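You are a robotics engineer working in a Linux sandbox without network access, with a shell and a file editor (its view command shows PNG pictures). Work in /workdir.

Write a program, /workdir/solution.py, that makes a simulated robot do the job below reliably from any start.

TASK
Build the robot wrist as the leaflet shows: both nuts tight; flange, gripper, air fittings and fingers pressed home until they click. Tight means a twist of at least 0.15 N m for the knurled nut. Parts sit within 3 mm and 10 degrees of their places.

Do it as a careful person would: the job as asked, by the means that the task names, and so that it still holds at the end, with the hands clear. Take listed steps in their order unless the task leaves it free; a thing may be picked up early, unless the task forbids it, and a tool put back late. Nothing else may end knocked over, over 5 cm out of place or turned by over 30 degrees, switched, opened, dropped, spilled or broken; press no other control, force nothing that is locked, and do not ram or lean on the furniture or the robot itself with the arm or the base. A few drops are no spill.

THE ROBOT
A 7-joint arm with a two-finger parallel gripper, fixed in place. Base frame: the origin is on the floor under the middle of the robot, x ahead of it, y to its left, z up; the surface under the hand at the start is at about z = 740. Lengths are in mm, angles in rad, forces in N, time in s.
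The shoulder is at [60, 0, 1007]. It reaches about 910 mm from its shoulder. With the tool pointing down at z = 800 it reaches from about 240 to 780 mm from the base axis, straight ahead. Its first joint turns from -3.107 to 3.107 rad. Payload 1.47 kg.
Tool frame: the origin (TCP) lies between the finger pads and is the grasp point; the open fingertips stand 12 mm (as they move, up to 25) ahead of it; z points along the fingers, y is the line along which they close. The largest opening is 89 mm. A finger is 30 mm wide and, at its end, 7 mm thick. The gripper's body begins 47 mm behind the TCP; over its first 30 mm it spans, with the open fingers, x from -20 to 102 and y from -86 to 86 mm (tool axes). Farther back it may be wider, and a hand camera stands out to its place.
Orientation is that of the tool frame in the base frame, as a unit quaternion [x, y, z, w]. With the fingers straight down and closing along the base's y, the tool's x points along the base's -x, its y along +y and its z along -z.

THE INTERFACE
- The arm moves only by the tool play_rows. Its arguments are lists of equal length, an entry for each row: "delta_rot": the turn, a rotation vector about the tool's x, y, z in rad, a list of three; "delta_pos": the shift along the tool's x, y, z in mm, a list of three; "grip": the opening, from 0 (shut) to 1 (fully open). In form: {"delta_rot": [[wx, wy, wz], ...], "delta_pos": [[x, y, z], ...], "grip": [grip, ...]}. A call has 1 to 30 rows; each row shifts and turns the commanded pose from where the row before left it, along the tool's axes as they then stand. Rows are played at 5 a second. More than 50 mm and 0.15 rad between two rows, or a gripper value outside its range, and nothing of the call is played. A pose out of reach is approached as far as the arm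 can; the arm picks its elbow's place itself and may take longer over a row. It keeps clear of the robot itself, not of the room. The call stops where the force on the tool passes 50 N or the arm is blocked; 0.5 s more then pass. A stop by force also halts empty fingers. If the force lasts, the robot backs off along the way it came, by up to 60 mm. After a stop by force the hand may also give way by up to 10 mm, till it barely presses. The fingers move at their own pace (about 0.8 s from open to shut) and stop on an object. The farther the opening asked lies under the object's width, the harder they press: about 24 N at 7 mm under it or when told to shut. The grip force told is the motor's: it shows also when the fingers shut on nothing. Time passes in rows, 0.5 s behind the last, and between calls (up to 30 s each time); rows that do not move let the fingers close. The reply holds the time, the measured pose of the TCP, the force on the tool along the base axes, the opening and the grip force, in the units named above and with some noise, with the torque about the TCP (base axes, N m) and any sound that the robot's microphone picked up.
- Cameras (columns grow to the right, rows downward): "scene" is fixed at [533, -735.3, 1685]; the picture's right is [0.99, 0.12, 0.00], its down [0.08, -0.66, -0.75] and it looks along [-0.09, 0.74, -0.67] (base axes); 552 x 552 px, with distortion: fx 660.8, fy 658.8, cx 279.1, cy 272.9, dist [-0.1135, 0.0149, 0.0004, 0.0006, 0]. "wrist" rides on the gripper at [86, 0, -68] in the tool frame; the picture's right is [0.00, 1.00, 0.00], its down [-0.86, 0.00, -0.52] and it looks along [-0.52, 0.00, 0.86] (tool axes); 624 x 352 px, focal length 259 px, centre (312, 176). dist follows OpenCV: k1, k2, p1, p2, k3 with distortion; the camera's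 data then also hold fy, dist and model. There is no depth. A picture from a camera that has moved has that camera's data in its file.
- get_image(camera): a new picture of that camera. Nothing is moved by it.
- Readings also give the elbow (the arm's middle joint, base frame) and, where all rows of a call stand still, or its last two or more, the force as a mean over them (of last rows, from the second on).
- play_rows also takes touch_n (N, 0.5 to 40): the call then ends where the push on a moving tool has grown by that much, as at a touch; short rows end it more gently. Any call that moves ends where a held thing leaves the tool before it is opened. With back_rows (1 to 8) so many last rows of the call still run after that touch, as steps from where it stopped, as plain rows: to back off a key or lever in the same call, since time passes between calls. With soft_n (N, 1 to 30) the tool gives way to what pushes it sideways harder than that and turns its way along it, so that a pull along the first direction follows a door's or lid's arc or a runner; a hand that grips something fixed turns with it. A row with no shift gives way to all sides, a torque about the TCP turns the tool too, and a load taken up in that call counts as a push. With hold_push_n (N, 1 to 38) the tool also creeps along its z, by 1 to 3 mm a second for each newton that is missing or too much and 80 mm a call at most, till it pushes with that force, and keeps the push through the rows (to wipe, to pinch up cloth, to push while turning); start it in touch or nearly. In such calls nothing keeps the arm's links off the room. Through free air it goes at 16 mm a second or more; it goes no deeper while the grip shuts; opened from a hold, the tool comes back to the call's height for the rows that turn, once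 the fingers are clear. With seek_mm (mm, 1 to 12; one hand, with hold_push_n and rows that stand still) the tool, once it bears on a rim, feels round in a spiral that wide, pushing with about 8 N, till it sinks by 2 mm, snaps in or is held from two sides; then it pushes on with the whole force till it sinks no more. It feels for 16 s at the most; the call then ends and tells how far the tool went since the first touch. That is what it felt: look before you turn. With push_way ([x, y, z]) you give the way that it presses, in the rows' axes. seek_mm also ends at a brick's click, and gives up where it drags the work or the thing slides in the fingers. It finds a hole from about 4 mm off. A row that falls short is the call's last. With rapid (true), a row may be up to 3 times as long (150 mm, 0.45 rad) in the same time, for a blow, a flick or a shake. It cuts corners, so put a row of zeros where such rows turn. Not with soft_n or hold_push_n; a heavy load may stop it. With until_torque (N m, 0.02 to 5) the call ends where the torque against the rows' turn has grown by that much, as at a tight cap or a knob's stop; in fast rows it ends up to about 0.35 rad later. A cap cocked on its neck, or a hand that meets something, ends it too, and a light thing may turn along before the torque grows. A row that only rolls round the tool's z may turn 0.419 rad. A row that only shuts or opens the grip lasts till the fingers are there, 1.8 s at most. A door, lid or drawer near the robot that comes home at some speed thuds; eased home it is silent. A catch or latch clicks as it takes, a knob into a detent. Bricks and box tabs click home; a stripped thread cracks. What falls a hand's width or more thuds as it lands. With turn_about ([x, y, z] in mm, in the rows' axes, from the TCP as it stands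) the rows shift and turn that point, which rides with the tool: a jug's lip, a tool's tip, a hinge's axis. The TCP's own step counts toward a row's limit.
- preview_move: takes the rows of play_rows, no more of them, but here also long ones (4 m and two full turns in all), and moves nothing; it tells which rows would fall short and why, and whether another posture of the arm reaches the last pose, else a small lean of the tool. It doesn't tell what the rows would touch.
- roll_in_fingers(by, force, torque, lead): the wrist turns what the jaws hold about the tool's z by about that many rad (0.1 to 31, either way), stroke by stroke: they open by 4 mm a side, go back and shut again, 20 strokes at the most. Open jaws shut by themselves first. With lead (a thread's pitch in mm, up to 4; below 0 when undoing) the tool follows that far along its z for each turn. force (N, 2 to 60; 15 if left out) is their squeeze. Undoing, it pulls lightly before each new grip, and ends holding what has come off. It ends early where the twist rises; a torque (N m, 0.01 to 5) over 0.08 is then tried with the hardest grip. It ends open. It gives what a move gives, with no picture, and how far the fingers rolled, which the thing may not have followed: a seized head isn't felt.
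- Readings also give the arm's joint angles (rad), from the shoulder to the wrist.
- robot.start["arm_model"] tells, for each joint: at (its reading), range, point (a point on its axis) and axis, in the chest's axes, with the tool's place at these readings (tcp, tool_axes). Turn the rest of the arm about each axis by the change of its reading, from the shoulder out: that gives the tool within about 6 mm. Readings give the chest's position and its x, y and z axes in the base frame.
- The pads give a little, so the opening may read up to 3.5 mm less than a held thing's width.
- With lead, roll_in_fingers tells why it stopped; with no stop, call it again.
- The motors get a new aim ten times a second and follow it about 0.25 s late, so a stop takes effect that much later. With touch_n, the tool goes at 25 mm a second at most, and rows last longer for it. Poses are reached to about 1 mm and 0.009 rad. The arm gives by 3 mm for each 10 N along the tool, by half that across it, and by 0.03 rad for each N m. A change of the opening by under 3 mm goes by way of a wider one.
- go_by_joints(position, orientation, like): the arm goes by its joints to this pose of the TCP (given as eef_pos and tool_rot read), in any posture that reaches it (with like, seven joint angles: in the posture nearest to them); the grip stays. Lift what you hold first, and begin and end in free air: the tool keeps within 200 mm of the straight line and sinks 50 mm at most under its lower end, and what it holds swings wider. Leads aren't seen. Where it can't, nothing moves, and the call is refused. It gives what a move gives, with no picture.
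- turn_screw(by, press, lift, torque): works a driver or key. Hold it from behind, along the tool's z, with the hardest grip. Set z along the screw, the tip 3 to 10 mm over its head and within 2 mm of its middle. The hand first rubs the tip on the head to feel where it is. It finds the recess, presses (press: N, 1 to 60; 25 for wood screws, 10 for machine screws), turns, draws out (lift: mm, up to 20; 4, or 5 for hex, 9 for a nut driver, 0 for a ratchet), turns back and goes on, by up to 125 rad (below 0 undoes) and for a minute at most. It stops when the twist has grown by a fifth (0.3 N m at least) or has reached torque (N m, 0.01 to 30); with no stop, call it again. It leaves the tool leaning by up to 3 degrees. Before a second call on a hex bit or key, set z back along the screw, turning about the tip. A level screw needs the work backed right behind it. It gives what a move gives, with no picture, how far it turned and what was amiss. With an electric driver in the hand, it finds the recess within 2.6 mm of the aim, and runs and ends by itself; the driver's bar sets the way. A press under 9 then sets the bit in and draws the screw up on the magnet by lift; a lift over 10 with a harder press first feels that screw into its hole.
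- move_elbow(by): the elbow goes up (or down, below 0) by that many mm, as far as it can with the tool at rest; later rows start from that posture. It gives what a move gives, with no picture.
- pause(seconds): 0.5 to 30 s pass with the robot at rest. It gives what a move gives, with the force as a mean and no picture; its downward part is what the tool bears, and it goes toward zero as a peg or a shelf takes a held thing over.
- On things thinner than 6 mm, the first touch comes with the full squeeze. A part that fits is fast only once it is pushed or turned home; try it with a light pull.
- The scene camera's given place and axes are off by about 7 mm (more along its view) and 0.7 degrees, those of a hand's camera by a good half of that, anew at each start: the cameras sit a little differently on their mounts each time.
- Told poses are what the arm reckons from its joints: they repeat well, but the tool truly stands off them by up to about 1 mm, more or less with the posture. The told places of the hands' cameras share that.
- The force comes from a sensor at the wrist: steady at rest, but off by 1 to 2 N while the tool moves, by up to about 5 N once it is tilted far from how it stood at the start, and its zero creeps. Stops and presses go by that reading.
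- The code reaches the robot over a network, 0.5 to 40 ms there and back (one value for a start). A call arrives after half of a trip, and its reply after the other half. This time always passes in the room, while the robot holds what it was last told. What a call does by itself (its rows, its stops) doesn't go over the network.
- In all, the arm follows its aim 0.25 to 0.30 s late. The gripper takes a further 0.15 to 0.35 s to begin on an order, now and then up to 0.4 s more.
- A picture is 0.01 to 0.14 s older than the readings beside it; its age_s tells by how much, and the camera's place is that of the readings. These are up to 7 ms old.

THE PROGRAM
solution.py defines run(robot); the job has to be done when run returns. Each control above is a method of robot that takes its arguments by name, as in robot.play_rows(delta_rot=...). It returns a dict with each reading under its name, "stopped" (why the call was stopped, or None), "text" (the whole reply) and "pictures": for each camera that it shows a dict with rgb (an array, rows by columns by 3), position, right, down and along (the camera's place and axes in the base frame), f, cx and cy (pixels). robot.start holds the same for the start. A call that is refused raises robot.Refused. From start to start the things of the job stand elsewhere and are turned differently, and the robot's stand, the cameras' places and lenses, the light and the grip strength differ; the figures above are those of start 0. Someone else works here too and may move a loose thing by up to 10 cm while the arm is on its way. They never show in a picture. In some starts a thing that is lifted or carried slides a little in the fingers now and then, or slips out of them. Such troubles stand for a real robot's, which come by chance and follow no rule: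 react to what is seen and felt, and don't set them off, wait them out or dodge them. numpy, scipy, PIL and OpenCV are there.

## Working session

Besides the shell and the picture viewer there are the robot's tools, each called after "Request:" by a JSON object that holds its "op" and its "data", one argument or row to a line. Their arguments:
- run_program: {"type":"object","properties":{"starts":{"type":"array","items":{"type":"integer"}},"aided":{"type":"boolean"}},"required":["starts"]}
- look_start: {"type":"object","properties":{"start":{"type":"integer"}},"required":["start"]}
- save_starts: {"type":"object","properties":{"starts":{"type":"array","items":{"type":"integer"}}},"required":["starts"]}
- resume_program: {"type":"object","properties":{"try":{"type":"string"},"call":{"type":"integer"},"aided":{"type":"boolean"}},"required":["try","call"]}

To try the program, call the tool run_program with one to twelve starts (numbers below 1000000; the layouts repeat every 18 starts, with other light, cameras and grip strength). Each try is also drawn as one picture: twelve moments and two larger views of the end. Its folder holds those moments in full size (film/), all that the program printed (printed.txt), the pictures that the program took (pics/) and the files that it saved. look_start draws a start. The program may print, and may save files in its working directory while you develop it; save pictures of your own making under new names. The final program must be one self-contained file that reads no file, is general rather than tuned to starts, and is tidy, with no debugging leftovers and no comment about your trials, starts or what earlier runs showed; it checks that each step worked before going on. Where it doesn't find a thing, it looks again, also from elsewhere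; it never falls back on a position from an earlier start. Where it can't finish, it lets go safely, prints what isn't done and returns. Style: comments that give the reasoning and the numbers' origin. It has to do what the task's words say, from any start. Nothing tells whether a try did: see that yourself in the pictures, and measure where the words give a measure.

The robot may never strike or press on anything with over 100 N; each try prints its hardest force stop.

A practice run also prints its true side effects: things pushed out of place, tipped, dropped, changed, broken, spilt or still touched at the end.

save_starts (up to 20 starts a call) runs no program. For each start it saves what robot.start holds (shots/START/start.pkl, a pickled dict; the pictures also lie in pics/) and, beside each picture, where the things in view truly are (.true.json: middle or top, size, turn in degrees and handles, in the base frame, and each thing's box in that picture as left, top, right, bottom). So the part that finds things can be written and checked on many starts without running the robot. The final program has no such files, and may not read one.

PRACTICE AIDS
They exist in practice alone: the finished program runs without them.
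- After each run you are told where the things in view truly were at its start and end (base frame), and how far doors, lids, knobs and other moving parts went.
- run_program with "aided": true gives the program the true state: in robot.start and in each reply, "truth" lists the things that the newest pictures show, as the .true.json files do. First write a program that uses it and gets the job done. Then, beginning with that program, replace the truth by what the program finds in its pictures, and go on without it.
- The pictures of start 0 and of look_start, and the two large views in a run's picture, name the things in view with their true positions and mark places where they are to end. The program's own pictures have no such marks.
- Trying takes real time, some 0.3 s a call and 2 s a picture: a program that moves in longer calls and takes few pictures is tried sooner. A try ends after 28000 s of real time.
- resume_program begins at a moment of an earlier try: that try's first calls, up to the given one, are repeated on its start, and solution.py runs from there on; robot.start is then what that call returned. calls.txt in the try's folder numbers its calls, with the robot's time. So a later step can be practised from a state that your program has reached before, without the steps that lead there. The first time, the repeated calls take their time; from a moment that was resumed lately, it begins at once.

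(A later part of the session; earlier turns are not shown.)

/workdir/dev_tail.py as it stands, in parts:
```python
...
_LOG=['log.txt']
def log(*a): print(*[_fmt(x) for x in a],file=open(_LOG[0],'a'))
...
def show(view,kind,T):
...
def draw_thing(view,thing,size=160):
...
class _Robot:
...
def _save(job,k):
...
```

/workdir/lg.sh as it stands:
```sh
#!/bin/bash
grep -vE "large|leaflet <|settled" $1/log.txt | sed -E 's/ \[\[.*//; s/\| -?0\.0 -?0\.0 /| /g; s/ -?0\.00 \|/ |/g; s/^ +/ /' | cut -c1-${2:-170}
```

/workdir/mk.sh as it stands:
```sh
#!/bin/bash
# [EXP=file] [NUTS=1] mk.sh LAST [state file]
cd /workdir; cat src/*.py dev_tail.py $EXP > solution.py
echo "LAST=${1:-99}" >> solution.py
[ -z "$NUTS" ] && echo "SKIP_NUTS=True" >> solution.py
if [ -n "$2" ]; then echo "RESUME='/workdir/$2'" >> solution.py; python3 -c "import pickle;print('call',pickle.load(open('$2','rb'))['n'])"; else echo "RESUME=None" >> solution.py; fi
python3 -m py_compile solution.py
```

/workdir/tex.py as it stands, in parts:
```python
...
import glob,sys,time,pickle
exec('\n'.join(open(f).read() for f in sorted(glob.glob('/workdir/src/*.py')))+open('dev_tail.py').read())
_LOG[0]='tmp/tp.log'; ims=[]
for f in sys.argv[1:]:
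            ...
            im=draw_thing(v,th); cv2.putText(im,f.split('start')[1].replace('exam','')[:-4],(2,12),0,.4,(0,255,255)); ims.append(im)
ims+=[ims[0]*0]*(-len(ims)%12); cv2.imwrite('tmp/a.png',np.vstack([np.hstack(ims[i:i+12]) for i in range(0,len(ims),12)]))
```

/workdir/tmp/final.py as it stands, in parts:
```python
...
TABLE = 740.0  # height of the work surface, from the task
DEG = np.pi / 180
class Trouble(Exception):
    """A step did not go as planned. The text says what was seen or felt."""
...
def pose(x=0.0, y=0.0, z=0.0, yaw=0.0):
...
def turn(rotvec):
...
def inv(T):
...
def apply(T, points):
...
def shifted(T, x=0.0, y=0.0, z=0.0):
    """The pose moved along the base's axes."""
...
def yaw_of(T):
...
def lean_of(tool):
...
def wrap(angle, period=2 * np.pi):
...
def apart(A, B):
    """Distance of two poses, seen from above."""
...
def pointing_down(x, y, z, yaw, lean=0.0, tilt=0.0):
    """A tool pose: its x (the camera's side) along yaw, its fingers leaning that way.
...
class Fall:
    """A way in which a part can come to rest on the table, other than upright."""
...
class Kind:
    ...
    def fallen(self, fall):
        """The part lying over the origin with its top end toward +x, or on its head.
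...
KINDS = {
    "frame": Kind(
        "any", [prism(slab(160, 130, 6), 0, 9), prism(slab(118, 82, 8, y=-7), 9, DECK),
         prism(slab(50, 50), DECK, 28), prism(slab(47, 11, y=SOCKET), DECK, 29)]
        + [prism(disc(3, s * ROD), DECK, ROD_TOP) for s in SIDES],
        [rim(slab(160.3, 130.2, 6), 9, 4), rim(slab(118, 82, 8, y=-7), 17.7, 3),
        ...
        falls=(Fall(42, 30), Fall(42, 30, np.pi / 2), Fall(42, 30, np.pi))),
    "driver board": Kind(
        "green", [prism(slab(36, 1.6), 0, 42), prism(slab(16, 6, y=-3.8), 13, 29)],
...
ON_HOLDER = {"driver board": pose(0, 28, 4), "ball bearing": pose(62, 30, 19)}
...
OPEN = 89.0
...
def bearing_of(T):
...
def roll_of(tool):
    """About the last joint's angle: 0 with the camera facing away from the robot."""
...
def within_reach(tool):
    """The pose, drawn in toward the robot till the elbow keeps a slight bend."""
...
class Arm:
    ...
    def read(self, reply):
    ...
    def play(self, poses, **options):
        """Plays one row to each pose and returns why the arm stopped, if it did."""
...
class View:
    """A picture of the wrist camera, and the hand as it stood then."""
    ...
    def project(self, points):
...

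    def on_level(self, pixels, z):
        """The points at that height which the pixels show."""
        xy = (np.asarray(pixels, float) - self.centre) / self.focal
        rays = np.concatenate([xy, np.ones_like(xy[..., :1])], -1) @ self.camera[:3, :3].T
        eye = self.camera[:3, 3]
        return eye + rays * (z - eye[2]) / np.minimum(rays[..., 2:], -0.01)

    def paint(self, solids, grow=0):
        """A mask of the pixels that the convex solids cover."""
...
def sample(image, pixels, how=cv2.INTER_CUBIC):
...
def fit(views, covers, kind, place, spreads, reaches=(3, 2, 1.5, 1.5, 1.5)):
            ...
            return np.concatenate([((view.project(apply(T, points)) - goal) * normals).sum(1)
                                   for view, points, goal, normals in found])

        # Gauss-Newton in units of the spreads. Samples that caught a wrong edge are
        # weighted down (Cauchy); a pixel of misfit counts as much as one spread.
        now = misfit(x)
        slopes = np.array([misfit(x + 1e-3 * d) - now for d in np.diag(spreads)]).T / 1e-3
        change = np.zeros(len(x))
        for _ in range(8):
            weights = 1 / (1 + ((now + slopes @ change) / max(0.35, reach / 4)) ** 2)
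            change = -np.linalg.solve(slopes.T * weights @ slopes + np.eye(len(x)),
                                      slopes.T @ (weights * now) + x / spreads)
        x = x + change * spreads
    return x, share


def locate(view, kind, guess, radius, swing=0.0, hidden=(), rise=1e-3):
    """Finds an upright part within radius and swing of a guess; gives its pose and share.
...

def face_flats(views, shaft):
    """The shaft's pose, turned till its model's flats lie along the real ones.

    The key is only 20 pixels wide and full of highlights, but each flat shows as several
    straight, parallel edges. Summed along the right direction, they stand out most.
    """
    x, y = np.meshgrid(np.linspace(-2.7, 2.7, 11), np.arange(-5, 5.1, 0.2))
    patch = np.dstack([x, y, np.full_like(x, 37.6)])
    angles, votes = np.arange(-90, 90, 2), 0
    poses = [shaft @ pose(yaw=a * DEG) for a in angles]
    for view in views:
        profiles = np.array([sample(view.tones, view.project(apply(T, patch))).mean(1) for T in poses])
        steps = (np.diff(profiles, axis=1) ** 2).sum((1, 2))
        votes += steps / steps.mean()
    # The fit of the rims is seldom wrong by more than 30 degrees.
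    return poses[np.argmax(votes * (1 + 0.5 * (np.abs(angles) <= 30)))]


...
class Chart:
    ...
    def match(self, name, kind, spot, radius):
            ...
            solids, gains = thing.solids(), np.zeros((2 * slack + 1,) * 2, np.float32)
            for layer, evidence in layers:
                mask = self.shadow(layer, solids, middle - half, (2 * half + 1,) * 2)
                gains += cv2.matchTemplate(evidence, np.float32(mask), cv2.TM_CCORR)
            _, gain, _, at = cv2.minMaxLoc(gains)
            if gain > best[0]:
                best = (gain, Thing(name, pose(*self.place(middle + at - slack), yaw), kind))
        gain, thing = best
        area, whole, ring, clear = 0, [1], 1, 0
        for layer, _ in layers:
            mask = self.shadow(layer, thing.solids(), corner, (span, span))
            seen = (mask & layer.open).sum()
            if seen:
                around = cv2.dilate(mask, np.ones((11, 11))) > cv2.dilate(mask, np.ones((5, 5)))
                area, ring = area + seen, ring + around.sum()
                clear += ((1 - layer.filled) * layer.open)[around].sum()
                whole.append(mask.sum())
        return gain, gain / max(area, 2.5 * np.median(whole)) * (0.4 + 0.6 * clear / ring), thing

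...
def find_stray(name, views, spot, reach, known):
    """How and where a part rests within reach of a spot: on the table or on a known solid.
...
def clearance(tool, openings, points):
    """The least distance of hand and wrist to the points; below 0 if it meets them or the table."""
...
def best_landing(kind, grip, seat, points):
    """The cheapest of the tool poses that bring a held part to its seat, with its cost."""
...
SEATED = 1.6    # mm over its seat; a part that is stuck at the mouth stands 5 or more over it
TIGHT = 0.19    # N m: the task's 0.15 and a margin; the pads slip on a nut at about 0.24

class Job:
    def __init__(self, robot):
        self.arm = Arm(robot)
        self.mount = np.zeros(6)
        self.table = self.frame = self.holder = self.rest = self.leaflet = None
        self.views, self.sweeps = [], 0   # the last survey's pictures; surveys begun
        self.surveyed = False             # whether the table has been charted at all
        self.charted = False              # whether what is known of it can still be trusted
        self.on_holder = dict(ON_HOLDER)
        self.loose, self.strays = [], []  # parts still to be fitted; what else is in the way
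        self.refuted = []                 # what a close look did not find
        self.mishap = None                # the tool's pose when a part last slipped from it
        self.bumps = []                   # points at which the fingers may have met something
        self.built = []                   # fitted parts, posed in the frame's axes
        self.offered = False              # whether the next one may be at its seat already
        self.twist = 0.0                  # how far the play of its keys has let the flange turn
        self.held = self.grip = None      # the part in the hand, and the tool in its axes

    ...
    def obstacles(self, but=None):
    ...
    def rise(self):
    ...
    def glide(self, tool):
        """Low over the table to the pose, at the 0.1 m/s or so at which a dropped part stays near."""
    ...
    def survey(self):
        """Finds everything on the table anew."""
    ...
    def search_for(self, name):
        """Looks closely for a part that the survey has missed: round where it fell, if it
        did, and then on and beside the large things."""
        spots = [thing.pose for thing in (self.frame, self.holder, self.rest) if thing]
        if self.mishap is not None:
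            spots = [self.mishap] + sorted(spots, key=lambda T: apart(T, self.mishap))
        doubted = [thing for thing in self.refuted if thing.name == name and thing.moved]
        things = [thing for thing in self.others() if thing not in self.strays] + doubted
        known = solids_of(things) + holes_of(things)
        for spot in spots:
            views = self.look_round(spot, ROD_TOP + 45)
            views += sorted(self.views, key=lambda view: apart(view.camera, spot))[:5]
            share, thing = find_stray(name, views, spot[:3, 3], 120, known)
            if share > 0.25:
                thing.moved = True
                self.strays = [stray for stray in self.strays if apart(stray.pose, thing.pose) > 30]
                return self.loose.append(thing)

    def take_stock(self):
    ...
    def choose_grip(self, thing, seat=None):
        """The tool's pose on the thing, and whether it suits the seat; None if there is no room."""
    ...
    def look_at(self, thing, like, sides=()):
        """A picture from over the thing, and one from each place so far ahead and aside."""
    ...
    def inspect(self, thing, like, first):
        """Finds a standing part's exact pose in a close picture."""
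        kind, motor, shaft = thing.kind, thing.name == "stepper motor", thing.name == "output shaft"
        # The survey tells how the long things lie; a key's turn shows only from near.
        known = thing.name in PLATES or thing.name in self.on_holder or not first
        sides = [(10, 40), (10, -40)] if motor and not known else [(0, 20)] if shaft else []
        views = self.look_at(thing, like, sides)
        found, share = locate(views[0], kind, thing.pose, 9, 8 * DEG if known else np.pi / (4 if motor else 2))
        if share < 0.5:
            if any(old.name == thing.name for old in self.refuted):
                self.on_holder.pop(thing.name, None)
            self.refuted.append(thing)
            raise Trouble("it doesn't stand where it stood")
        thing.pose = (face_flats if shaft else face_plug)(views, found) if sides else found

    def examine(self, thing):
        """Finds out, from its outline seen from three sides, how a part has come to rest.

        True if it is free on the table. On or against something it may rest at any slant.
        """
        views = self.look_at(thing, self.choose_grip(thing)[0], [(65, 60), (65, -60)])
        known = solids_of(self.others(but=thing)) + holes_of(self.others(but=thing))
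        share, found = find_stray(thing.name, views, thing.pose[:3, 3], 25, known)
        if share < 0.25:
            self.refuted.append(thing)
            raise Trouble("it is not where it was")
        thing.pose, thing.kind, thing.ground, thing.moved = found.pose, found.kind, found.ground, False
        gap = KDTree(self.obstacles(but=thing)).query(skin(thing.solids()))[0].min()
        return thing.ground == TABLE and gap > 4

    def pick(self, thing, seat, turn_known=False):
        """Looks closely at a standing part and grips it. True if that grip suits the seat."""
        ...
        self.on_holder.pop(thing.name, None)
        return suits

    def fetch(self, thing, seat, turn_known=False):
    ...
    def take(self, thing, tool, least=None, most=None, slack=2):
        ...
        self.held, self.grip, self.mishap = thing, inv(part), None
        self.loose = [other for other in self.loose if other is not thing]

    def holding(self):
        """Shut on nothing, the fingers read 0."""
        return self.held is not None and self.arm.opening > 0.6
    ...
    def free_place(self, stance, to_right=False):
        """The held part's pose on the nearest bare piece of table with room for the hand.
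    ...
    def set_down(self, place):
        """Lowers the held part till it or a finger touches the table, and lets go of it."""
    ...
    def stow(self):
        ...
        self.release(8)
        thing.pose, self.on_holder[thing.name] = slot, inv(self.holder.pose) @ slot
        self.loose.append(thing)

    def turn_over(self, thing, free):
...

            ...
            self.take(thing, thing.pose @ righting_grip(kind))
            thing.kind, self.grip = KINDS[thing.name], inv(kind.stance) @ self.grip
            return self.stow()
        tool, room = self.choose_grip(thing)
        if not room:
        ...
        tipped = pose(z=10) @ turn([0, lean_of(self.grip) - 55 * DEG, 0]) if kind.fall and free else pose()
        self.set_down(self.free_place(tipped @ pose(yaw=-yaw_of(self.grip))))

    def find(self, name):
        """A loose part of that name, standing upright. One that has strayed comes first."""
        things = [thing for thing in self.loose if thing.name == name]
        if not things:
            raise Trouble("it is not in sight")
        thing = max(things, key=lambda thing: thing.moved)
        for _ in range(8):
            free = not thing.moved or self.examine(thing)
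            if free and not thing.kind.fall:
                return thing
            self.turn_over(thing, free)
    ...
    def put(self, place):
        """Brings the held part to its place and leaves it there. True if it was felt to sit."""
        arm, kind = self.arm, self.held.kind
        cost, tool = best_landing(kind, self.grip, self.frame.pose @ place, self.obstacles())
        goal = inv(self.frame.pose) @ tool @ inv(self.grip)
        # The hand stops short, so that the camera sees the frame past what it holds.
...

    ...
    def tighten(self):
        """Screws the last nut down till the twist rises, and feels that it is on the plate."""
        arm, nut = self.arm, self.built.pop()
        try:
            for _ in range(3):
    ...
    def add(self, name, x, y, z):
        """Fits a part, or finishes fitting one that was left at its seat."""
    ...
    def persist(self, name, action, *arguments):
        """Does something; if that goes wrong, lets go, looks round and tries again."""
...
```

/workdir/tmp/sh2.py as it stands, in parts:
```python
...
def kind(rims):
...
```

```bash
cd /workdir && cat > tmp/tb.py <<'EOF'
import glob,sys,time,pickle
exec('\n'.join(open(f).read() for f in sorted(glob.glob('/workdir/src/*.py')))+open('dev_tail.py').read())
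_LOG[0]='tmp/tp.log'; ims=[]
for f in sorted(glob.glob('runs/*/exam*.pkl')):
    d=pickle.load(open(f,'rb')); views=[]
    if d['name']!='driver board' or 'others' not in d: continue
    for v in d['views']:
        w=View.__new__(View); vars(w).update(v); views.append(w)
        r,g,b=cv2.split(np.log(cv2.GaussianBlur(w.rgb.astype(np.float32),(0,0),0.6)+25)); w.tones=cv2.merge([(r+g+b)/3,3*(g-(r+b)/2),r-b])
    try: share,th=find_stray(d['name'],views,d['spot'][:3,3],25,d['others'])
    except Exception as e: print(f,e); continue
    if share<.2: continue
    B=th.pose@(th.kind.stance if th.kind.fall else np.eye(4))
    print(f,KINDS[th.name].stances.index(th.kind),'%.2f'%share,[(t['centre'][2]-TABLE,t['tilt']) for t in d['truth']])
    for v in views[:3]:
        w=lambda P:np.mean(sample(v.tones,v.project(apply(B,P)))[:,2])
        print('    ',np.array([w([(x,-.8,z) for x in range(-14,15)]) for z in (3,5,7,9,33,35,37,39)]),'green %.2f'%w([(x,-.8,z) for x in (-15,-13,13,15) for z in (18,21,24)]),apply(inv(B),v.camera[:3,3]))
        im=draw_thing(v,th); cv2.putText(im,f.split('start')[1].replace('exam','')[:-4],(2,12),0,.4,(0,255,255)); ims.append(im)
ims+=[ims[0]*0]*(-len(ims)%12); cv2.imwrite('tmp/a.png',np.vstack([np.hstack(ims[i:i+12]) for i in range(0,len(ims),12)]))
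EOF
python3 tmp/tb.py
```

```text
runs/023_start26/exam0295.pkl 2 0.61 [(4.0, 90)]
     [-0.18 -0.18 -0.18 -0.18 -0.16 -0.16 -0.16 -0.16] green -0.17 [ -1.93 129.99  59.43]
     [-0.1  -0.11 -0.12 -0.12 -0.11 -0.11 -0.11 -0.1 ] green -0.12 [ 56.15 129.49 126.48]
     [-0.11 -0.12 -0.11 -0.12 -0.13 -0.13 -0.13 -0.13] green -0.13 [-64.72 130.39 122.6 ]
runs/023_start26/exam0347.pkl 2 0.52 [(4.0, 90)]
     [-0.13 -0.13 -0.14 -0.14 -0.18 -0.18 -0.18 -0.18] green -0.16 [  2.95 109.6  -15.58]
     [-0.09 -0.09 -0.09 -0.09 -0.05 -0.05 -0.05 -0.05] green -0.10 [-54.87 110.7  -83.19]
     [-0.1  -0.1  -0.1  -0.1  -0.07 -0.07 -0.07 -0.07] green -0.09 [ 65.77 110.3  -78.01]
runs/025_start10/exam0285.pkl 1 0.59 [(4.0, 90)]
     [ 0.76  0.78  0.57 -0.08 -0.2  -0.21 -0.15 -0.16] green -0.22 [ -34.36 -205.91    8.13]
     [ 0.67  0.7   0.51  0.04 -0.06 -0.11 -0.07 -0.07] green -0.16 [ -95.95 -206.32  -56.02]
     [ 0.71  0.74  0.53  0.01 -0.09 -0.07 -0.04 -0.04] green -0.13 [-109.83 -205.92   47.68]
runs/025_start10/exam0394.pkl 1 0.31 [(4.0, 90)]
     [ 0.55  0.55  0.51 -0.05 -0.08 -0.13 -0.06 -0.06] green -0.11 [  -2.04 -146.31  -10.88]
     [0.3  0.29 0.23 0.05 0.01 0.01 0.01 0.  ] green 0.01 [  56.63 -145.91  -77.43]
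     [ 0.25  0.28  0.23  0.05 -0.03 -0.06 -0.05 -0.05] green -0.04 [ -53.17 -195.8   -54.77]
```

View /workdir/tmp/a.png

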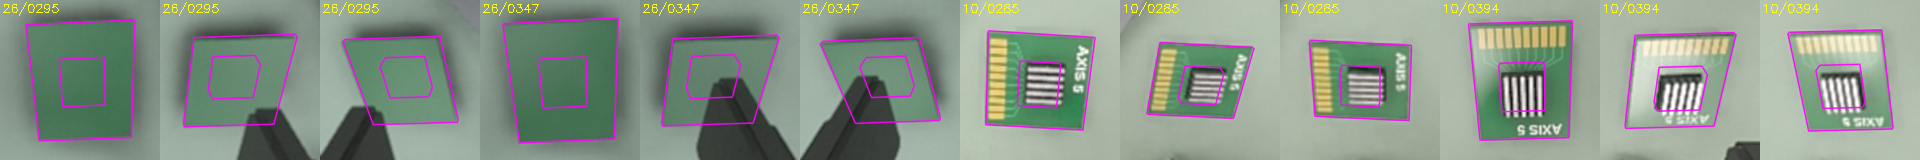

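```bash
cd /workdir && python3 - <<'EOF'
def rep(p,a,b,n=1):
    s=open(p).read(); assert s.count(a)==n,(p,a,s.count(a)); open(p,'w').write(s.replace(a,b))
V='src/40_vision.py'; S='src/50_survey.py'; J='src/70_job.py'
rep(V,'''    def on_level(self, pixels, z):
        """The points at that height which the pixels show."""
        xy = (np.asarray(pixels, float) - self.centre) / self.focal
        rays = np.concatenate([xy, np.ones_like(xy[..., :1])], -1) @ self.camera[:3, :3].T
        eye = self.camera[:3, 3]
        return eye + rays * (z - eye[2]) / np.minimum(rays[..., 2:], -0.01)

''','')
rep(V,'''def face_flats(views, shaft):''','''def upside_down(views, board):
    """Whether the gold contacts lie along the board's top; None if its front is not in view.

    They are warmer than the green by 0.3 or more, the white lettering by 0.1 at most.
    """
    top = [(x, -0.8, z) for x in range(-14, 15) for z in (36, 38)]
    green = [(x, -0.8, z) for x in (-15, -13, 13, 15) for z in (24, 27, 30)]
    warmths = [[np.median(sample(view.tones, view.project(apply(board, strip)))[:, 2])
                for strip in (top, green)]
               for view in views if apply(inv(board), view.camera[:3, 3])[1] < -40]
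    log("   contacts", np.array(warmths))
    return any(a - b > 0.22 for a, b in warmths) if warmths else None


def face_flats(views, shaft):''')
rep(S,'''        area, whole, ring, clear = 0, [1], 1, 0
''','''        area, whole, ring, clear = 0, [], 1, 0
''')
rep(S,'''        return gain, gain / max(area, 2.5 * np.median(whole)) * (0.4 + 0.6 * clear / ring), thing''',
'''        share = gain / max(area, 2.5 * np.median(whole)) if whole else 0.0
        return gain, share * (0.4 + 0.6 * clear / ring), thing''')
rep(J,'''TIGHT = 0.19''','''SURE, FAINT = 0.25, 0.14  # shares of a fallen part's outline; grey on grey gives about 0.18
TIGHT = 0.19''')
rep(J,'''        for spot in spots:
            views = self.look_round''','''        best = (FAINT, None)
        for spot in spots:
            views = self.look_round''')
rep(J,'''            if share > 0.25:
                thing.moved = True
                self.strays = [stray for stray in self.strays if apart(stray.pose, thing.pose) > 30]
                return self.loose.append(thing)
''','''            best = max(best, (share, thing), key=lambda pair: pair[0])
            if share > SURE:
                break
        thing = best[1]
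        if thing:
            thing.moved = True
            self.strays = [stray for stray in self.strays if apart(stray.pose, thing.pose) > 30]
            self.loose.append(thing)
''')
rep(J,'''        if share < 0.25:
            self.refuted.append(thing)
            raise Trouble("it is not where it was")
''','''        if share < (SURE if thing.ground == TABLE else FAINT):
            self.refuted.append(thing)
            raise Trouble("it is not where it was")
        if thing.name == "driver board" and found.kind.lies:
            # Its outline is the same end for end. From the back it is taken to lie as it was laid.
            wrong = upside_down(views, found.pose @ found.kind.stance)
            if wrong or wrong is None and found.pose[:2, 0] @ thing.pose[:2, 0] < 0:
                found.pose = found.pose @ pose(yaw=np.pi)
''')
rep(J,'''        self.on_holder.pop(thing.name, None)
        return suits
''','''        return suits
''')
rep(J,'''        self.loose = [other for other in self.loose if other is not thing]

''','''        self.loose = [other for other in self.loose if other is not thing]
        self.on_holder.pop(thing.name, None)

''')
rep(J,'''        self.set_down(self.free_place(tipped @ pose(yaw=-yaw_of(self.grip))))

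''','''        self.set_down(self.free_place(tipped @ pose(yaw=-yaw_of(self.grip))))
        thing.pose = pose(*thing.pose[:3, 3], bearing_of(thing.pose))  # its top end is now the far one

    def check_board(self, board):
        """Finds out whether the board, put back in its slot after a fall, stands on its head."""
        yaw = bearing_of(board.pose) + wrap(yaw_of(board.pose) - bearing_of(board.pose), np.pi)
        views = self.look_at(board, pointing_down(0, 0, 0, yaw), [(10, 70), (10, -70)])
        board.pose = locate(views[0], board.kind, board.pose, 5, 8 * DEG)[0]
        if upside_down(views, board.pose):
            board.kind = board.kind.fallen(Fall(board.kind.width, tips=board.kind.tips))

''')
rep(J,'''        for _ in range(8):
            free = not thing.moved or self.examine(thing)
''','''        for _ in range(10):
            if name == "driver board" and self.on_holder.get(name, ON_HOLDER[name]) is not ON_HOLDER[name]:
                self.check_board(thing)
            free = not thing.moved or self.examine(thing)
''')
rep(J,'''        arm, kind = self.arm, self.held.kind
        cost, tool = best_landing(kind, self.grip, self.frame.pose @ place, self.obstacles())
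        log("   landing", cost, roll_of(tool) / DEG)''','''        kind = self.held.kind
        tool = best_landing(kind, self.grip, self.frame.pose @ place, self.obstacles())[1]
        log("   landing", roll_of(tool) / DEG)''')
rep(J,'''        arm, nut = self.arm, self.built.pop()
''','''        nut = self.built.pop()
''')
EOF
python3 - <<'EOF'
p='/workdir/src/70_job.py'; s=open(p).read()
s=s.replace('''            if name == "driver board" and self.on_holder.get(name, ON_HOLDER[name]) is not ON_HOLDER[name]:
                self.check_board(thing)
''','''            if name in self.on_holder and self.board_fell:
                self.check_board(thing)
''')
s=s.replace('''        thing.pose, self.on_holder[thing.name] = slot, inv(self.holder.pose) @ slot
        self.loose.append(thing)
''','''        thing.pose, self.on_holder[thing.name] = slot, inv(self.holder.pose) @ slot
        self.loose.append(thing)
''')
s=s.replace('''            if name in self.on_holder and self.board_fell:
''','''            if name in self.on_holder and name in self.righted:
''')
s=s.replace('''            thing.kind, self.grip = KINDS[thing.name], inv(kind.stance) @ self.grip
''','''            thing.kind, self.grip = KINDS[thing.name], inv(kind.stance) @ self.grip
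            self.righted.add(thing.name)
''')
s=s.replace('''        self.mishap = None                # the''','''        self.righted = set()              # names of the parts that had to be stood up again
        self.mishap = None                # the''')
open(p,'w').write(s)
EOF
cat > tmp/e_drop2.py <<'EOF'
def run(robot):
    job=Job(_Robot(robot)); job.persist('s',job.survey)
    sets=[[('driver board','table',0,0,20),('ball bearing','holder',40,10,25)],
          [('knurled nut','tip',0,0,0),('driver board','holder',-20,50,30)],
          [('driver board','table',0,0,22),('ball bearing','tip',0,0,0),('tool flange','frame',-65,45,60)],
          [('gripper body','tip',0,0,0),('long spacer','tip',0,0,0),('driver board','frame',0,-55,60)]]
    todo=sets[int(abs(robot.start['eef_pos'][0])*10)%4]
    log('SET',todo,robot.start['eef_pos'])
    def drop(name,where,x,y,z):
        if not job.charted: job.survey()
        thing=job.find(name); log('DROP',name,job.arm.robot.n)
        job.pick(thing,None)
        if where=='tip':
            tipped=pose(z=thing.kind.radius+3)@turn([0,lean_of(job.grip)-60*DEG,0])@pose(yaw=-yaw_of(job.grip))
            job.set_down(job.free_place(tipped)); job.rise(); job.charted=False; return
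        if where=='table': T=shifted(job.free_place(pose(yaw=-yaw_of(job.grip))),z=z)
        else:
            p=apply(getattr(job,where).pose,[x,y,z]); T=pose(*p,bearing_of(pose(*p))-yaw_of(job.grip))
        tool=T@job.grip
        pts=job.obstacles()
        while clearance(tool,[job.arm.opening+10],pts)<8: tool=shifted(tool,z=5)
        job.glide(within_reach(tool)); job.mishap=job.arm.tool
        job.arm.grip=min(OPEN,job.arm.opening+10); job.arm.play([job.arm.aim]*3); job.held=None; job.charted=False
        log('DROPPED from',job.arm.tool)
    def right(name):
        if not job.charted: job.survey()
        log('RIGHT',name,job.arm.robot.n,job.arm.reply['t']); thing=job.find(name)
        job.inspect(thing,job.choose_grip(thing)[0],True); log('UP',name,job.arm.reply['t'],thing.pose,[(t['centre'],t['tilt']) for t in job.arm.robot.last_truth if t['name']==name])
    try:
        for k,t in enumerate(todo):
            job.persist(t[0],drop,*t); _save(job,1+k)
            try: job.persist(t[0],right,t[0])
            except Trouble as e: log('GAVE UP',e)
        job.rise()
    except Exception: log('FAILED',_tb.format_exc())
ATTEMPTS=3
EOF
EXP=tmp/e_drop2.py ./mk.sh 99; python3 mkfinal.py tmp/final.py; python3 tsurvey.py 2>&1 | tail -5; cat tsurvey.py | head -20
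```

```text
unused def run
2009 lines; longest 113 over 110: 3
Traceback (most recent call last):
  File "/workdir/tsurvey.py", line 18, in <module>
    ims+=[ims[0]*0]*(-len(ims)%5 if len(ims)>5 else 0); cv2.imwrite('tmp/a.png',np.vstack([np.hstack(ims[i:i+5]) for i in range(0,min(len(ims),10),5)]))
          ~~~^^^
IndexError: list index out of range
import sys,time,os
from sw import *
ns={}; exec('\n'.join(open(f).read() for f in sorted(glob.glob('/workdir/src/*.py'))+['dev_tail.py']),ns); globals().update(ns)
ns['_LOG'][0]='tmp/ts.log'; open('tmp/ts.log','w')
ims=[]
for d in sys.argv[1:]:
    n=int(d.split('start')[1].strip('/'))
    st=pickle.load(open(sorted(glob.glob(d+'/state*.pkl'))[-1],'rb'))
    job=Job(types.SimpleNamespace(start=st['reply'])); job.mount=st['job']['mount'][1]; job.table=Table(**st['job']['table'][1]); job.sweeps=1
    job.views=[view_of(ns,f,0,job.mount) for f in sorted(glob.glob(d+'/pics/*_wrist.png'))[1:12]]
    t0=time.time(); job.take_stock(); dt=time.time()-t0
    T=truth(n%18); out=[]
    for f in job.loose:
        e=[np.hypot(*(f.pose[:2,3]-t['centre'][:2])) for t in T if t['name']==f.name]
        if e and min(e)>6.5 and f.name not in('air fitting','gripper finger'): out.append('%s off %.0f'%(f.name,min(e)))
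    print(n,'%.0fs'%dt,'miss',job.miss,out,'strays',[s.name for s in job.strays],'least %.2f'%min(getattr(t,'share',1) for t in job.loose))
    ims.append(cv2.resize(job.chart_im,(380,630)))
ims+=[ims[0]*0]*(-len(ims)%5 if len(ims)>5 else 0); cv2.imwrite('tmp/a.png',np.vstack([np.hstack(ims[i:i+5]) for i in range(0,min(len(ims),10),5)]))
```

Request:
{"op": "run_program", "data": {
  "starts": [7,12,4,17],
  "aided": true
}}

```text
start 7: the program ran to its end; ended at 1289 s after 662 calls; force stops 0; side effects: none; picture: runs/026_start7/film.png
truly, at the start (base frame, mm): wrist frame middle [531.0, 464.0, 796.0], turned -55.0 degrees; stepper motor middle [327.0, 317.0, 765.0], turned 43.0 degrees; driver board middle [338.0, 654.0, 765.0], turned -48.0 degrees; long spacer middle [175.0, 638.0, 759.0], turned 157.0 degrees; short spacer middle [197.0, 488.0, 752.0], turned 66.0 degrees; long spacer middle [274.0, 448.0, 759.0], turned -105.0 degrees; short spacer middle [175.0, 771.0, 752.0], turned 176.0 degrees; motor plate middle [547.0, 257.0, 755.0], turned -53.0 degrees; bearing plate middle [611.0, 306.0, 756.0], turned -53.0 degrees; shaft coupling middle [306.0, 399.0, 752.0], turned 48.0 degrees; output shaft middle [259.0, 513.0, 759.0], turned -132.0 degrees; ball bearing middle [382.0, 610.0, 763.0], turned -48.0 degrees; knurled nut middle [413.0, 279.0, 747.0], turned 137.0 degrees; knurled nut middle [581.0, 162.0, 747.0], turned 55.0 degrees; tool flange middle [493.0, 182.0, 749.0], turned 85.0 degrees; gripper body middle [127.0, 566.0, 755.0], turned -27.0 degrees
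truly, at the end (base frame, mm): wrist frame middle [531.0, 464.0, 796.0], turned -55.0 degrees; stepper motor middle [327.0, 317.0, 765.0], turned 43.0 degrees; driver board middle [591.0, -38.0, 744.0], turned 134.0 degrees; long spacer middle [175.0, 638.0, 759.0], turned 157.0 degrees; short spacer middle [197.0, 488.0, 752.0], turned 66.0 degrees; long spacer middle [274.0, 448.0, 759.0], turned -105.0 degrees; short spacer middle [175.0, 771.0, 752.0], turned 176.0 degrees; motor plate middle [547.0, 257.0, 755.0], turned -53.0 degrees; bearing plate middle [611.0, 306.0, 756.0], turned -53.0 degrees; shaft coupling middle [306.0, 399.0, 752.0], turned 48.0 degrees; output shaft middle [259.0, 513.0, 759.0], turned -132.0 degrees; ball bearing middle [356.0, 608.0, 755.0], turned -52.0 degrees; knurled nut middle [413.0, 279.0, 747.0], turned 137.0 degrees; knurled nut middle [581.0, 162.0, 747.0], turned 55.0 degrees; tool flange middle [493.0, 182.0, 749.0], turned 85.0 degrees; gripper body middle [127.0, 566.0, 755.0], turned -27.0 degrees
driver board: the arm stopped on its way: it fell short
driver board: the arm stopped on its way: it fell short
driver board: the arm stopped on its way: it fell short
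ball bearing: it is not where it was
ball bearing: it is not where it was
ball bearing: it is not in sight

start 12: the program ran to its end; ended at 527 s after 248 calls; force stops 0; side effects: none; picture: runs/026_start12/film.png
truly, at the start (base frame, mm): wrist frame middle [429.0, 323.0, 796.0], turned 158.0 degrees; stepper motor middle [527.0, 433.0, 765.0], turned 173.0 degrees; driver board middle [301.0, 587.0, 765.0], turned -50.0 degrees; long spacer middle [393.0, 178.0, 759.0], turned -39.0 degrees; short spacer middle [244.0, 474.0, 752.0], turned 34.0 degrees; long spacer middle [27.0, 609.0, 759.0], turned -44.0 degrees; short spacer middle [336.0, 418.0, 752.0], turned -97.0 degrees; motor plate middle [660.0, 263.0, 755.0], turned -40.0 degrees; bearing plate middle [712.0, 325.0, 756.0], turned -40.0 degrees; shaft coupling middle [437.0, 138.0, 752.0], turned 77.0 degrees; output shaft middle [84.0, 480.0, 759.0], turned 81.0 degrees; ball bearing middle [343.0, 542.0, 763.0], turned -50.0 degrees; knurled nut middle [534.0, 226.0, 747.0], turned 84.0 degrees; knurled nut middle [586.0, -27.0, 747.0], turned -68.0 degrees; tool flange middle [642.0, 15.0, 749.0], turned -26.0 degrees; gripper body middle [235.0, 344.0, 755.0], turned 42.0 degrees
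truly, at the end (base frame, mm): wrist frame middle [429.0, 323.0, 796.0], turned 158.0 degrees; stepper motor middle [527.0, 433.0, 765.0], turned 173.0 degrees; driver board middle [331.0, 611.0, 750.0], turned 128.0 degrees; short spacer middle [244.0, 474.0, 752.0], turned 34.0 degrees; long spacer middle [27.0, 609.0, 759.0], turned -44.0 degrees; short spacer middle [336.0, 418.0, 752.0], turned -97.0 degrees; motor plate middle [660.0, 263.0, 755.0], turned -40.0 degrees; bearing plate middle [712.0, 325.0, 756.0], turned -40.0 degrees; shaft coupling middle [437.0, 138.0, 752.0], turned 77.0 degrees; output shaft middle [84.0, 480.0, 759.0], turned 81.0 degrees; ball bearing middle [340.0, 540.0, 763.0], turned -52.0 degrees; knurled nut middle [534.0, 226.0, 747.0], turned 84.0 degrees; knurled nut middle [595.0, -40.0, 747.0], turned -70.0 degrees; tool flange middle [642.0, 15.0, 749.0], turned -26.0 degrees; gripper body middle [235.0, 344.0, 755.0], turned 42.0 degrees; gripper finger middle [497.0, 575.0, 761.0], turned 112.0 degrees
driver board: it stops -3 mm over its seat

start 4: the program ran to its end; ended at 985 s after 514 calls; force stops 0; side effects: none; picture: runs/026_start4/film.png
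truly, at the start (base frame, mm): wrist frame middle [472.0, 436.0, 796.0], turned -29.0 degrees; stepper motor middle [157.0, 575.0, 765.0], turned 114.0 degrees; driver board middle [315.0, 622.0, 765.0], turned -39.0 degrees; long spacer middle [263.0, 313.0, 759.0], turned 168.0 degrees; short spacer middle [366.0, 278.0, 752.0], turned -83.0 degrees; long spacer middle [418.0, 628.0, 759.0], turned 113.0 degrees; short spacer middle [189.0, 701.0, 752.0], turned 154.0 degrees; motor plate middle [565.0, 224.0, 755.0], turned -50.0 degrees; bearing plate middle [627.0, 274.0, 756.0], turned -50.0 degrees; shaft coupling middle [478.0, 168.0, 752.0], turned -135.0 degrees; output shaft middle [84.0, 753.0, 759.0], turned 151.0 degrees; ball bearing middle [365.0, 586.0, 763.0], turned -39.0 degrees; knurled nut middle [433.0, 287.0, 747.0], turned 165.0 degrees; knurled nut middle [696.0, 63.0, 747.0], turned -82.0 degrees; tool flange middle [550.0, 112.0, 749.0], turned 85.0 degrees; gripper body middle [297.0, 377.0, 755.0], turned -124.0 degrees
truly, at the end (base frame, mm): wrist frame middle [472.0, 436.0, 796.0], turned -29.0 degrees; stepper motor middle [157.0, 575.0, 765.0], turned 114.0 degrees; driver board middle [311.0, 621.0, 765.0], turned -40.0 degrees; long spacer middle [263.0, 313.0, 759.0], turned 168.0 degrees; short spacer middle [366.0, 278.0, 752.0], turned -83.0 degrees; long spacer middle [418.0, 628.0, 759.0], turned 113.0 degrees; short spacer middle [189.0, 701.0, 752.0], turned 154.0 degrees; motor plate middle [565.0, 224.0, 755.0], turned -50.0 degrees; bearing plate middle [627.0, 274.0, 756.0], turned -50.0 degrees; shaft coupling middle [478.0, 168.0, 752.0], turned -135.0 degrees; output shaft middle [84.0, 753.0, 759.0],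 turned 151.0 degrees; ball bearing middle [87.0, 535.0, 744.0], turned 40.0 degrees; knurled nut middle [433.0, 287.0, 747.0], turned 165.0 degrees; knurled nut middle [696.0, 63.0, 747.0], turned -82.0 degrees; tool flange middle [436.0, 511.0, 759.0], turned 130.0 degrees; gripper body middle [297.0, 377.0, 755.0], turned -124.0 degrees
tool flange: it is not in sight
tool flange: it is not in sight
tool flange: it is not in sight

start 17: the program ran to its end; ended at 1044 s after 550 calls; force stops 0; side effects: wr board on the floor; picture: runs/026_start17/film.png
truly, at the start (base frame, mm): wrist frame middle [342.0, 233.0, 796.0], turned -66.0 degrees; stepper motor middle [194.0, 318.0, 765.0], turned 120.0 degrees; driver board middle [309.0, 542.0, 765.0], turned -47.0 degrees; long spacer middle [413.0, 557.0, 759.0], turned 0.0 degrees; short spacer middle [163.0, 422.0, 752.0], turned -168.0 degrees; long spacer middle [372.0, 414.0, 759.0], turned 125.0 degrees; short spacer middle [160.0, 361.0, 752.0], turned 31.0 degrees; motor plate middle [638.0, 192.0, 755.0], turned -83.0 degrees; bearing plate middle [717.0, 201.0, 756.0], turned -83.0 degrees; shaft coupling middle [506.0, 164.0, 752.0], turned -155.0 degrees; output shaft middle [85.0, 370.0, 759.0], turned -76.0 degrees; ball bearing middle [354.0, 499.0, 763.0], turned -47.0 degrees; knurled nut middle [496.0, 65.0, 747.0], turned 92.0 degrees; knurled nut middle [606.0, 16.0, 747.0], turned -131.0 degrees; tool flange middle [435.0, 89.0, 749.0], turned -109.0 degrees; gripper body middle [29.0, 496.0, 755.0], turned -141.0 degrees
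truly, at the end (base frame, mm): wrist frame middle [342.0, 233.0, 796.0], turned -66.0 degrees; stepper motor middle [194.0, 318.0, 765.0], turned 120.0 degrees; long spacer middle [413.0, 557.0, 759.0], turned 0.0 degrees; short spacer middle [163.0, 422.0, 752.0], turned -168.0 degrees; long spacer middle [134.0, 555.0, 759.0], turned 155.0 degrees; short spacer middle [160.0, 361.0, 752.0], turned 31.0 degrees; motor plate middle [638.0, 192.0, 755.0], turned -83.0 degrees; bearing plate middle [717.0, 201.0, 756.0], turned -83.0 degrees; shaft coupling middle [506.0, 164.0, 752.0], turned -155.0 degrees; output shaft middle [85.0, 370.0, 759.0], turned -76.0 degrees; ball bearing middle [354.0, 498.0, 763.0], turned -47.0 degrees; tool flange middle [435.0, 89.0, 749.0], turned -109.0 degrees; gripper body middle [22.0, 506.0, 755.0], turned -85.0 degrees; gripper finger middle [463.0, 370.0, 761.0], turned 41.0 degrees; air fitting middle [403.0, 372.0, 750.0], turned 67.0 degrees; gripper finger middle [397.0, 453.0, 761.0], turned -95.0 degrees
long spacer: the fingers met something on their way down
driver board: it is not in sight
driver board: it is not in sight
driver board: it is not in sight
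```

```bash
cd /workdir; for s in 7 12; do echo == $s; ./lg.sh runs/026_start$s 200 | grep -vE "route|mount|true driver|true ball"; done
```

```text
== 7
STOCK missing [] strays [] moved [] least 0.34 cpu 30
SET [('driver board', 'table', 0, 0, 20), ('ball bearing', 'holder', 40, 10, 25)] [77.6, 501.8, 1071.1]
DROP driver board 51
 seen <-5.28 1.99 | -1.6> 0.55
 grip: lean 0.00 -0.00 roll -60.00 gape 16.00 room 24.44
 gripped 1.50 20.60 [ 0.1  -0.14  1.61] <0.27 0.35 -1.51 | -0.1 0.1 0.1>
DROPPED from <78.90 650.20 816.60 | 128.9 125.6 0.4>
STOCK missing [] strays [] moved [('driver board', 2, array([ 74., 646.]))] least 0.72 cpu 59
RIGHT driver board 94 142.70
 examined driver board <74.40 645.71 740.00 | -3.1> off 0.00 ['s2 z0 14320/0.65', 's1 z0 13081/0.50', 's0 z0 7331/0.39'] cpu 62
 contacts []
 grip: lean 0.00 -0.00 roll -88.15 gape 16.00 room 22.30
 ground [-0.2   0.49 -2.78] [ 0.  -0.5  2.9]
 gripped 36.00 24.90 [ 0.15 -0.33  1.97] <0.25 0.78 0.78 | -0.0 -0.1 -0.0>
 touch [-0.09  1.1   0.2 ] [0.2 0.1 0.6]
 examined driver board <-22.45 645.27 740.00 | 97.0> off 0.85 ['s2 z0 14314/0.63', 's1 z0 13009/0.49', 's0 z0 7120/0.40'] cpu 65
 contacts []
 grip: lean 60.00 -0.00 roll 0.24 gape 16.00 room 34.22
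 ground [-0.66 -0.23 -1.78] [ 0.2 -1.4  3.1]
 gripped 36.00 25.00 [ 0.27  0.07 -0.3 ] <-0.93 -0.80 0.15 | 0.2 0.1 -0.1>
TROUBLE driver board the arm stopped on its way: it fell short <303.80 554.20 815.30 | 157.3 53.2 -42.1> 247.00
TROUBLE driver board the arm stopped on its way: it fell short <303.50 552.50 815.50 | 156.9 52.2 -42.1> 250.50
TROUBLE driver board the arm stopped on its way: it fell short <304.60 553.30 814.50 | 156.7 53.4 -41.5> 254.00
GAVE UP the driver board could not be fitted
STOCK missing ['driver board'] strays [] moved [] least 0.74 cpu 92
 [heard 165] thud
 searched driver board <500.26 445.94 749.00 | 122.7> off 34.78 ['s2 z9 2/0.00', 's2 z20 1/0.00', 's1 z0 0/0.00'] cpu 97
 searched driver board <436.26 731.86 740.00 | 62.1> off 153.67 ['s0 z0 -0/0.00', 's1 z0 -0/-0.00', 's2 z0 -6/-0.00'] cpu 102
 searched driver board <577.86 284.97 740.00 | 124.1> off 4.22 ['s0 z0 0/0.00', 's1 z0 -22/-0.01', 's2 z0 -50/-0.02', 's0 z18 -82/-0.06'] cpu 112
DROP ball bearing 212
 seen <-0.09 -0.04 | 0.0> 0.91
 grip: lean 0.00 -0.00 roll 0.00 gape 16.00 room 5.06
 gripped 26.00 25.10 [ 0.09 -0.06  0.49] <0.42 -0.00 -0.76 | 0.0 0.2 -0.2>
DROPPED from <348.00 611.00 799.00 | -151.8 -96.4 -0.2>
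STOCK missing ['driver board', 'ball bearing'] strays [] moved [] least 0.85 cpu 144
 searched ball bearing <355.80 606.60 750.00 | 0.0> off 8.88 ['s0 z10 887/0.34', 's1 z10 513/0.26'] cpu 148
 searched driver board <456.55 715.10 740.00 | 65.5> off 149.41 ['s1 z0 0/0.00', 's2 z0 0/0.00', 's0 z0 0/0.00'] cpu 154
 searched driver board <432.91 736.42 740.00 | -111.7> off 154.23 ['s0 z0 0/0.00', 's2 z0 -0/0.00', 's1 z0 -0/0.00'] cpu 160
 searched driver board <642.64 579.39 740.00 | 0.0> off 161.45 ['s1 z0 0/0.00', 's0 z0 0/0.00'] cpu 169
 searched driver board <580.12 281.03 740.00 | 136.6> off 2.61 ['s0 z0 0/0.00', 's1 z0 -47/-0.02', 's2 z0 -68/-0.03', 's0 z18 -115/-0.09'] cpu 180
RIGHT ball bearing 335 646.90
 examined ball bearing <356.40 607.20 750.00 | 0.0> off 0.85 ['s0 z10 1094/0.13', 's1 z10 645/0.07'] cpu 182
TROUBLE ball bearing it is not where it was <349.80 546.20 795.80 | 179.1 -16.9 0.0> 668.90
STOCK missing ['driver board', 'ball bearing'] strays [] moved [] least 0.82 cpu 216
 searched ball bearing <366.65 605.05 750.00 | 0.0> off 19.27 ['s0 z10 13/0.01', 's1 z10 2/0.00'] cpu 220
 searched ball bearing <366.46 604.64 750.00 | 0.0> off 59.63 ['s0 z10 15/0.01', 's1 z10 4/0.00'] cpu 224
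 searched ball bearing <577.70 354.67 740.00 | 130.9> off 118.95 ['s1 z0 318/0.28', 's0 z0 224/0.12', 's1 z20 4/0.00', 's0 z20 4/0.00'] cpu 231
 searched driver board <458.10 724.40 740.00 | 0.0> off 157.06 ['s1 z0 0/0.00', 's2 z0 0/0.00', 's0 z0 0/0.00'] cpu 237
 searched driver board <434.66 739.49 740.00 | 49.7> off 157.43 ['s0 z0 0/0.00', 's2 z0 -0/0.00', 's1 z0 -0/0.00'] cpu 243
 searched driver board <645.90 571.67 740.00 | 8.2> off 158.24 ['s1 z0 0/0.00', 's1 z20 0/0.00', 's0 z0 0/0.00'] cpu 252
 searched driver board <577.02 279.48 740.00 | -62.1> off 2.17 ['s0 z0 0/0.00', 's1 z0 -59/-0.03', 's2 z0 -77/-0.04', 's0 z18 -97/-0.08'] cpu 262
RIGHT ball bearing 490 946.40
 examined ball bearing <590.90 362.47 740.00 | 96.4> off 15.33 ['s1 z0 310/0.09', 's1 z20 -4/-0.00', 's0 z20 -512/-0.05', 's0 z0 -760/-0.12'] cpu 265
TROUBLE ball bearing it is not where it was <621.20 313.50 803.90 | 168.7 62.8 0.0> 969.60
STOCK missing ['driver board', 'ball bearing'] strays [] moved [] least 0.76 cpu 296
 searched ball bearing <428.65 732.15 740.00 | 0.0> off 144.54 ['s0 z0 105/0.07', 's1 z0 54/0.04'] cpu 300
 searched ball bearing <428.41 733.28 740.00 | 0.0> off 148.68 ['s0 z0 169/0.13', 's1 z0 99/0.10'] cpu 305
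 searched ball bearing <585.38 351.54 740.00 | 147.3> off 125.02 ['s1 z0 13/0.01', 's0 z20 8/0.01', 's1 z20 3/0.00'] cpu 311
 searched ball bearing <578.57 356.98 740.00 | 0.0> off 75.41 ['s1 z0 19/0.03', 's0 z0 11/0.01', 's1 z20 4/0.00', 's1 z18 3/0.00'] cpu 319
 searched driver board <456.55 724.40 740.00 | 65.5> off 155.99 ['s2 z0 0/0.00', 's1 z0 0/0.00', 's0 z0 0/0.00'] cpu 323
 searched driver board <436.16 720.88 740.00 | 57.3> off 147.17 ['s1 z0 -1/-0.00', 's0 z0 -2/0.00', 's2 z0 -13/-0.00'] cpu 327
 searched driver board <529.58 466.24 760.00 | 106.4> off 2.61 ['s1 z20 0/0.00', 's2 z20 0/0.00', 's1 z0 0/0.00'] cpu 335
 searched driver board <581.67 276.38 740.00 | 136.6> off 6.62 ['s0 z0 0/0.00', 's1 z0 -58/-0.03', 's2 z0 -73/-0.03', 's0 z18 -100/-0.08'] cpu 344
RIGHT ball bearing 661 1278.40
TROUBLE ball bearing it is not in sight <577.70 281.30 897.70 | 107.7 -144.2 -0.0> 1278.40
GAVE UP the ball bearing could not be fitted
== 12
STOCK missing [] strays [] moved [] least 0.36 cpu 30
SET [('knurled nut', 'tip', 0, 0, 0), ('driver board', 'holder', -20, 50, 30)] [442.9, 285.9, 1059.2]
DROP knurled nut 51
 seen <0.12 1.33 | 0.0> 0.98
 grip: lean 0.00 -0.00 roll 0.00 gape 16.00 room 23.02
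 gripped 21.60 23.90 [-0.12  0.18  0.08] <0.19 -0.21 -0.07 | 0.1 -0.0 0.1>
 touch [ 0.34  0.22 -1.49] [0.9 1.  0.2]
STOCK missing [] strays [] moved [('knurled nut', 0, array([596., -41.]))] least 0.35 cpu 54
RIGHT knurled nut 96 145.30
 examined knurled nut <594.96 -39.38 740.00 | 0.0> off 1.70 ['s0 z0 4341/0.61', 's1 z0 3872/0.49'] cpu 55
 true knurled nut [ 0.04 -0.62  7.  ] z 7.00 yaw -70.00 tilt 0
 seen <0.50 -0.14 | 0.0> 1.00
UP knurled nut 189.90 <595.46 -39.52 740.00 | 0.0> [([534.0, 226.0, 747.0], 0), ([595.0, -40.0, 747.0], 0)]
DROP driver board 108
 seen <-1.13 0.64 | -0.4> 0.63
 grip: lean 0.00 -0.00 roll -60.00 gape 16.00 room 24.39
 gripped 1.50 20.40 [0.06 0.58 1.34] <0.40 0.36 -1.26 | -0.2 0.1 0.0>
DROPPED from <306.10 619.10 827.20 | 148.7 101.2 0.5>
STOCK missing [] strays [] moved [('driver board', 2, array([312., 670.]))] least 0.60 cpu 84
RIGHT driver board 151 244.30
 examined driver board <311.51 669.17 740.00 | 159.7> off 0.60 ['s2 z0 14604/0.72', 's1 z0 13381/0.58', 's0 z0 9161/0.51'] cpu 87
 contacts []
 grip: lean 0.00 -0.00 roll 89.75 gape 7.00 room 2.08
 ground [ 0.19  0.73 -1.98] [-0.6 -0.7  2.9]
 gripped 35.60 23.50 [-0.25  0.52  0.8 ] <0.27 0.19 0.88 | -0.0 -0.1 -0.1>
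 touch [-0.24  0.22 -0.3 ] [-0.3  0.2  0.7]
 examined driver board <168.03 457.27 740.00 | 59.5> off 0.60 ['s2 z0 14701/0.69', 's1 z0 13055/0.54', 's0 z0 7143/0.40'] cpu 90
 contacts []
 grip: lean 60.00 -0.00 roll 17.94 gape 16.00 room 12.18
 ground [-0.98  0.11 -1.68] [0.4 1.1 0.7]
 gripped 36.00 24.00 [ 0.7   1.   -0.01] <-0.79 -1.01 0.19 | 0.1>
 touch [-1.54  0.28 10.44] [0.5 0.5 0.7]
 push 8 {'seek_mm': 2.5} [ 0.4  -0.22  7.94] {'the tool went since the first touch': [-2.5, 3.1, -0.6]}
 now [-3.91  3.99  9.77]
 touch [-0.48  0.02  9.92] [-0.1  0.2  0.9]
 push 8 {'seek_mm': 2.5} [ 0.35 -0.29  7.83] {'the tool went since the first touch': [-1.8, 3.0, -0.8]}
 now [-1.23  3.35  9.15]
 touch [-0.37  0.26  9.13] [-0.3  0.6  0.4]
 push 8 {'seek_mm': 2.5} [ 0.07 -0.23  7.66] {'the tool went since the first touch': [0.2, -1.0, -2.6]}
 now [ 0.4  -0.78  6.52]
 touch [-0.74 -0.85  6.72] [-0.2  0.1  1. ]
 push 8 {'seek_mm': 2.5} [ 0.04 -0.38  6.99] {'stopped': 'stopped in row 5: it sank and bears again, or is held from two sides; ', 'the tool went since the first touch': [7.5, 0.2, -10.3]}
 now [ 8.89 -1.11 -3.17]
TROUBLE driver board it stops -3 mm over its seat <293.80 574.00 780.20 | -46.8 141.5 13.0> 426.70
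 touch [-0.47  1.18  2.68] [0.1 0.  1.1]
 push 8 {'seek_mm': 2.5} [-0.08 -0.63  6.7 ] {'stopped': 'stopped in row 5: it sank and bears again, or is held from two sides; ', 'the tool went since the first touch': [-0.6, -0.2, -6.1]}
 now [ 0.44  2.06 -2.95]
STOCK missing [] strays [] moved [] least 0.60 cpu 121
RIGHT driver board 235 474.60
 contacts
 seen <10.82 -0.11 | -0.3> 0.53
UP driver board 523.40 <293.12 598.65 744.00 | 129.2> [([331.0, 611.0, 750.0], 73)]
```

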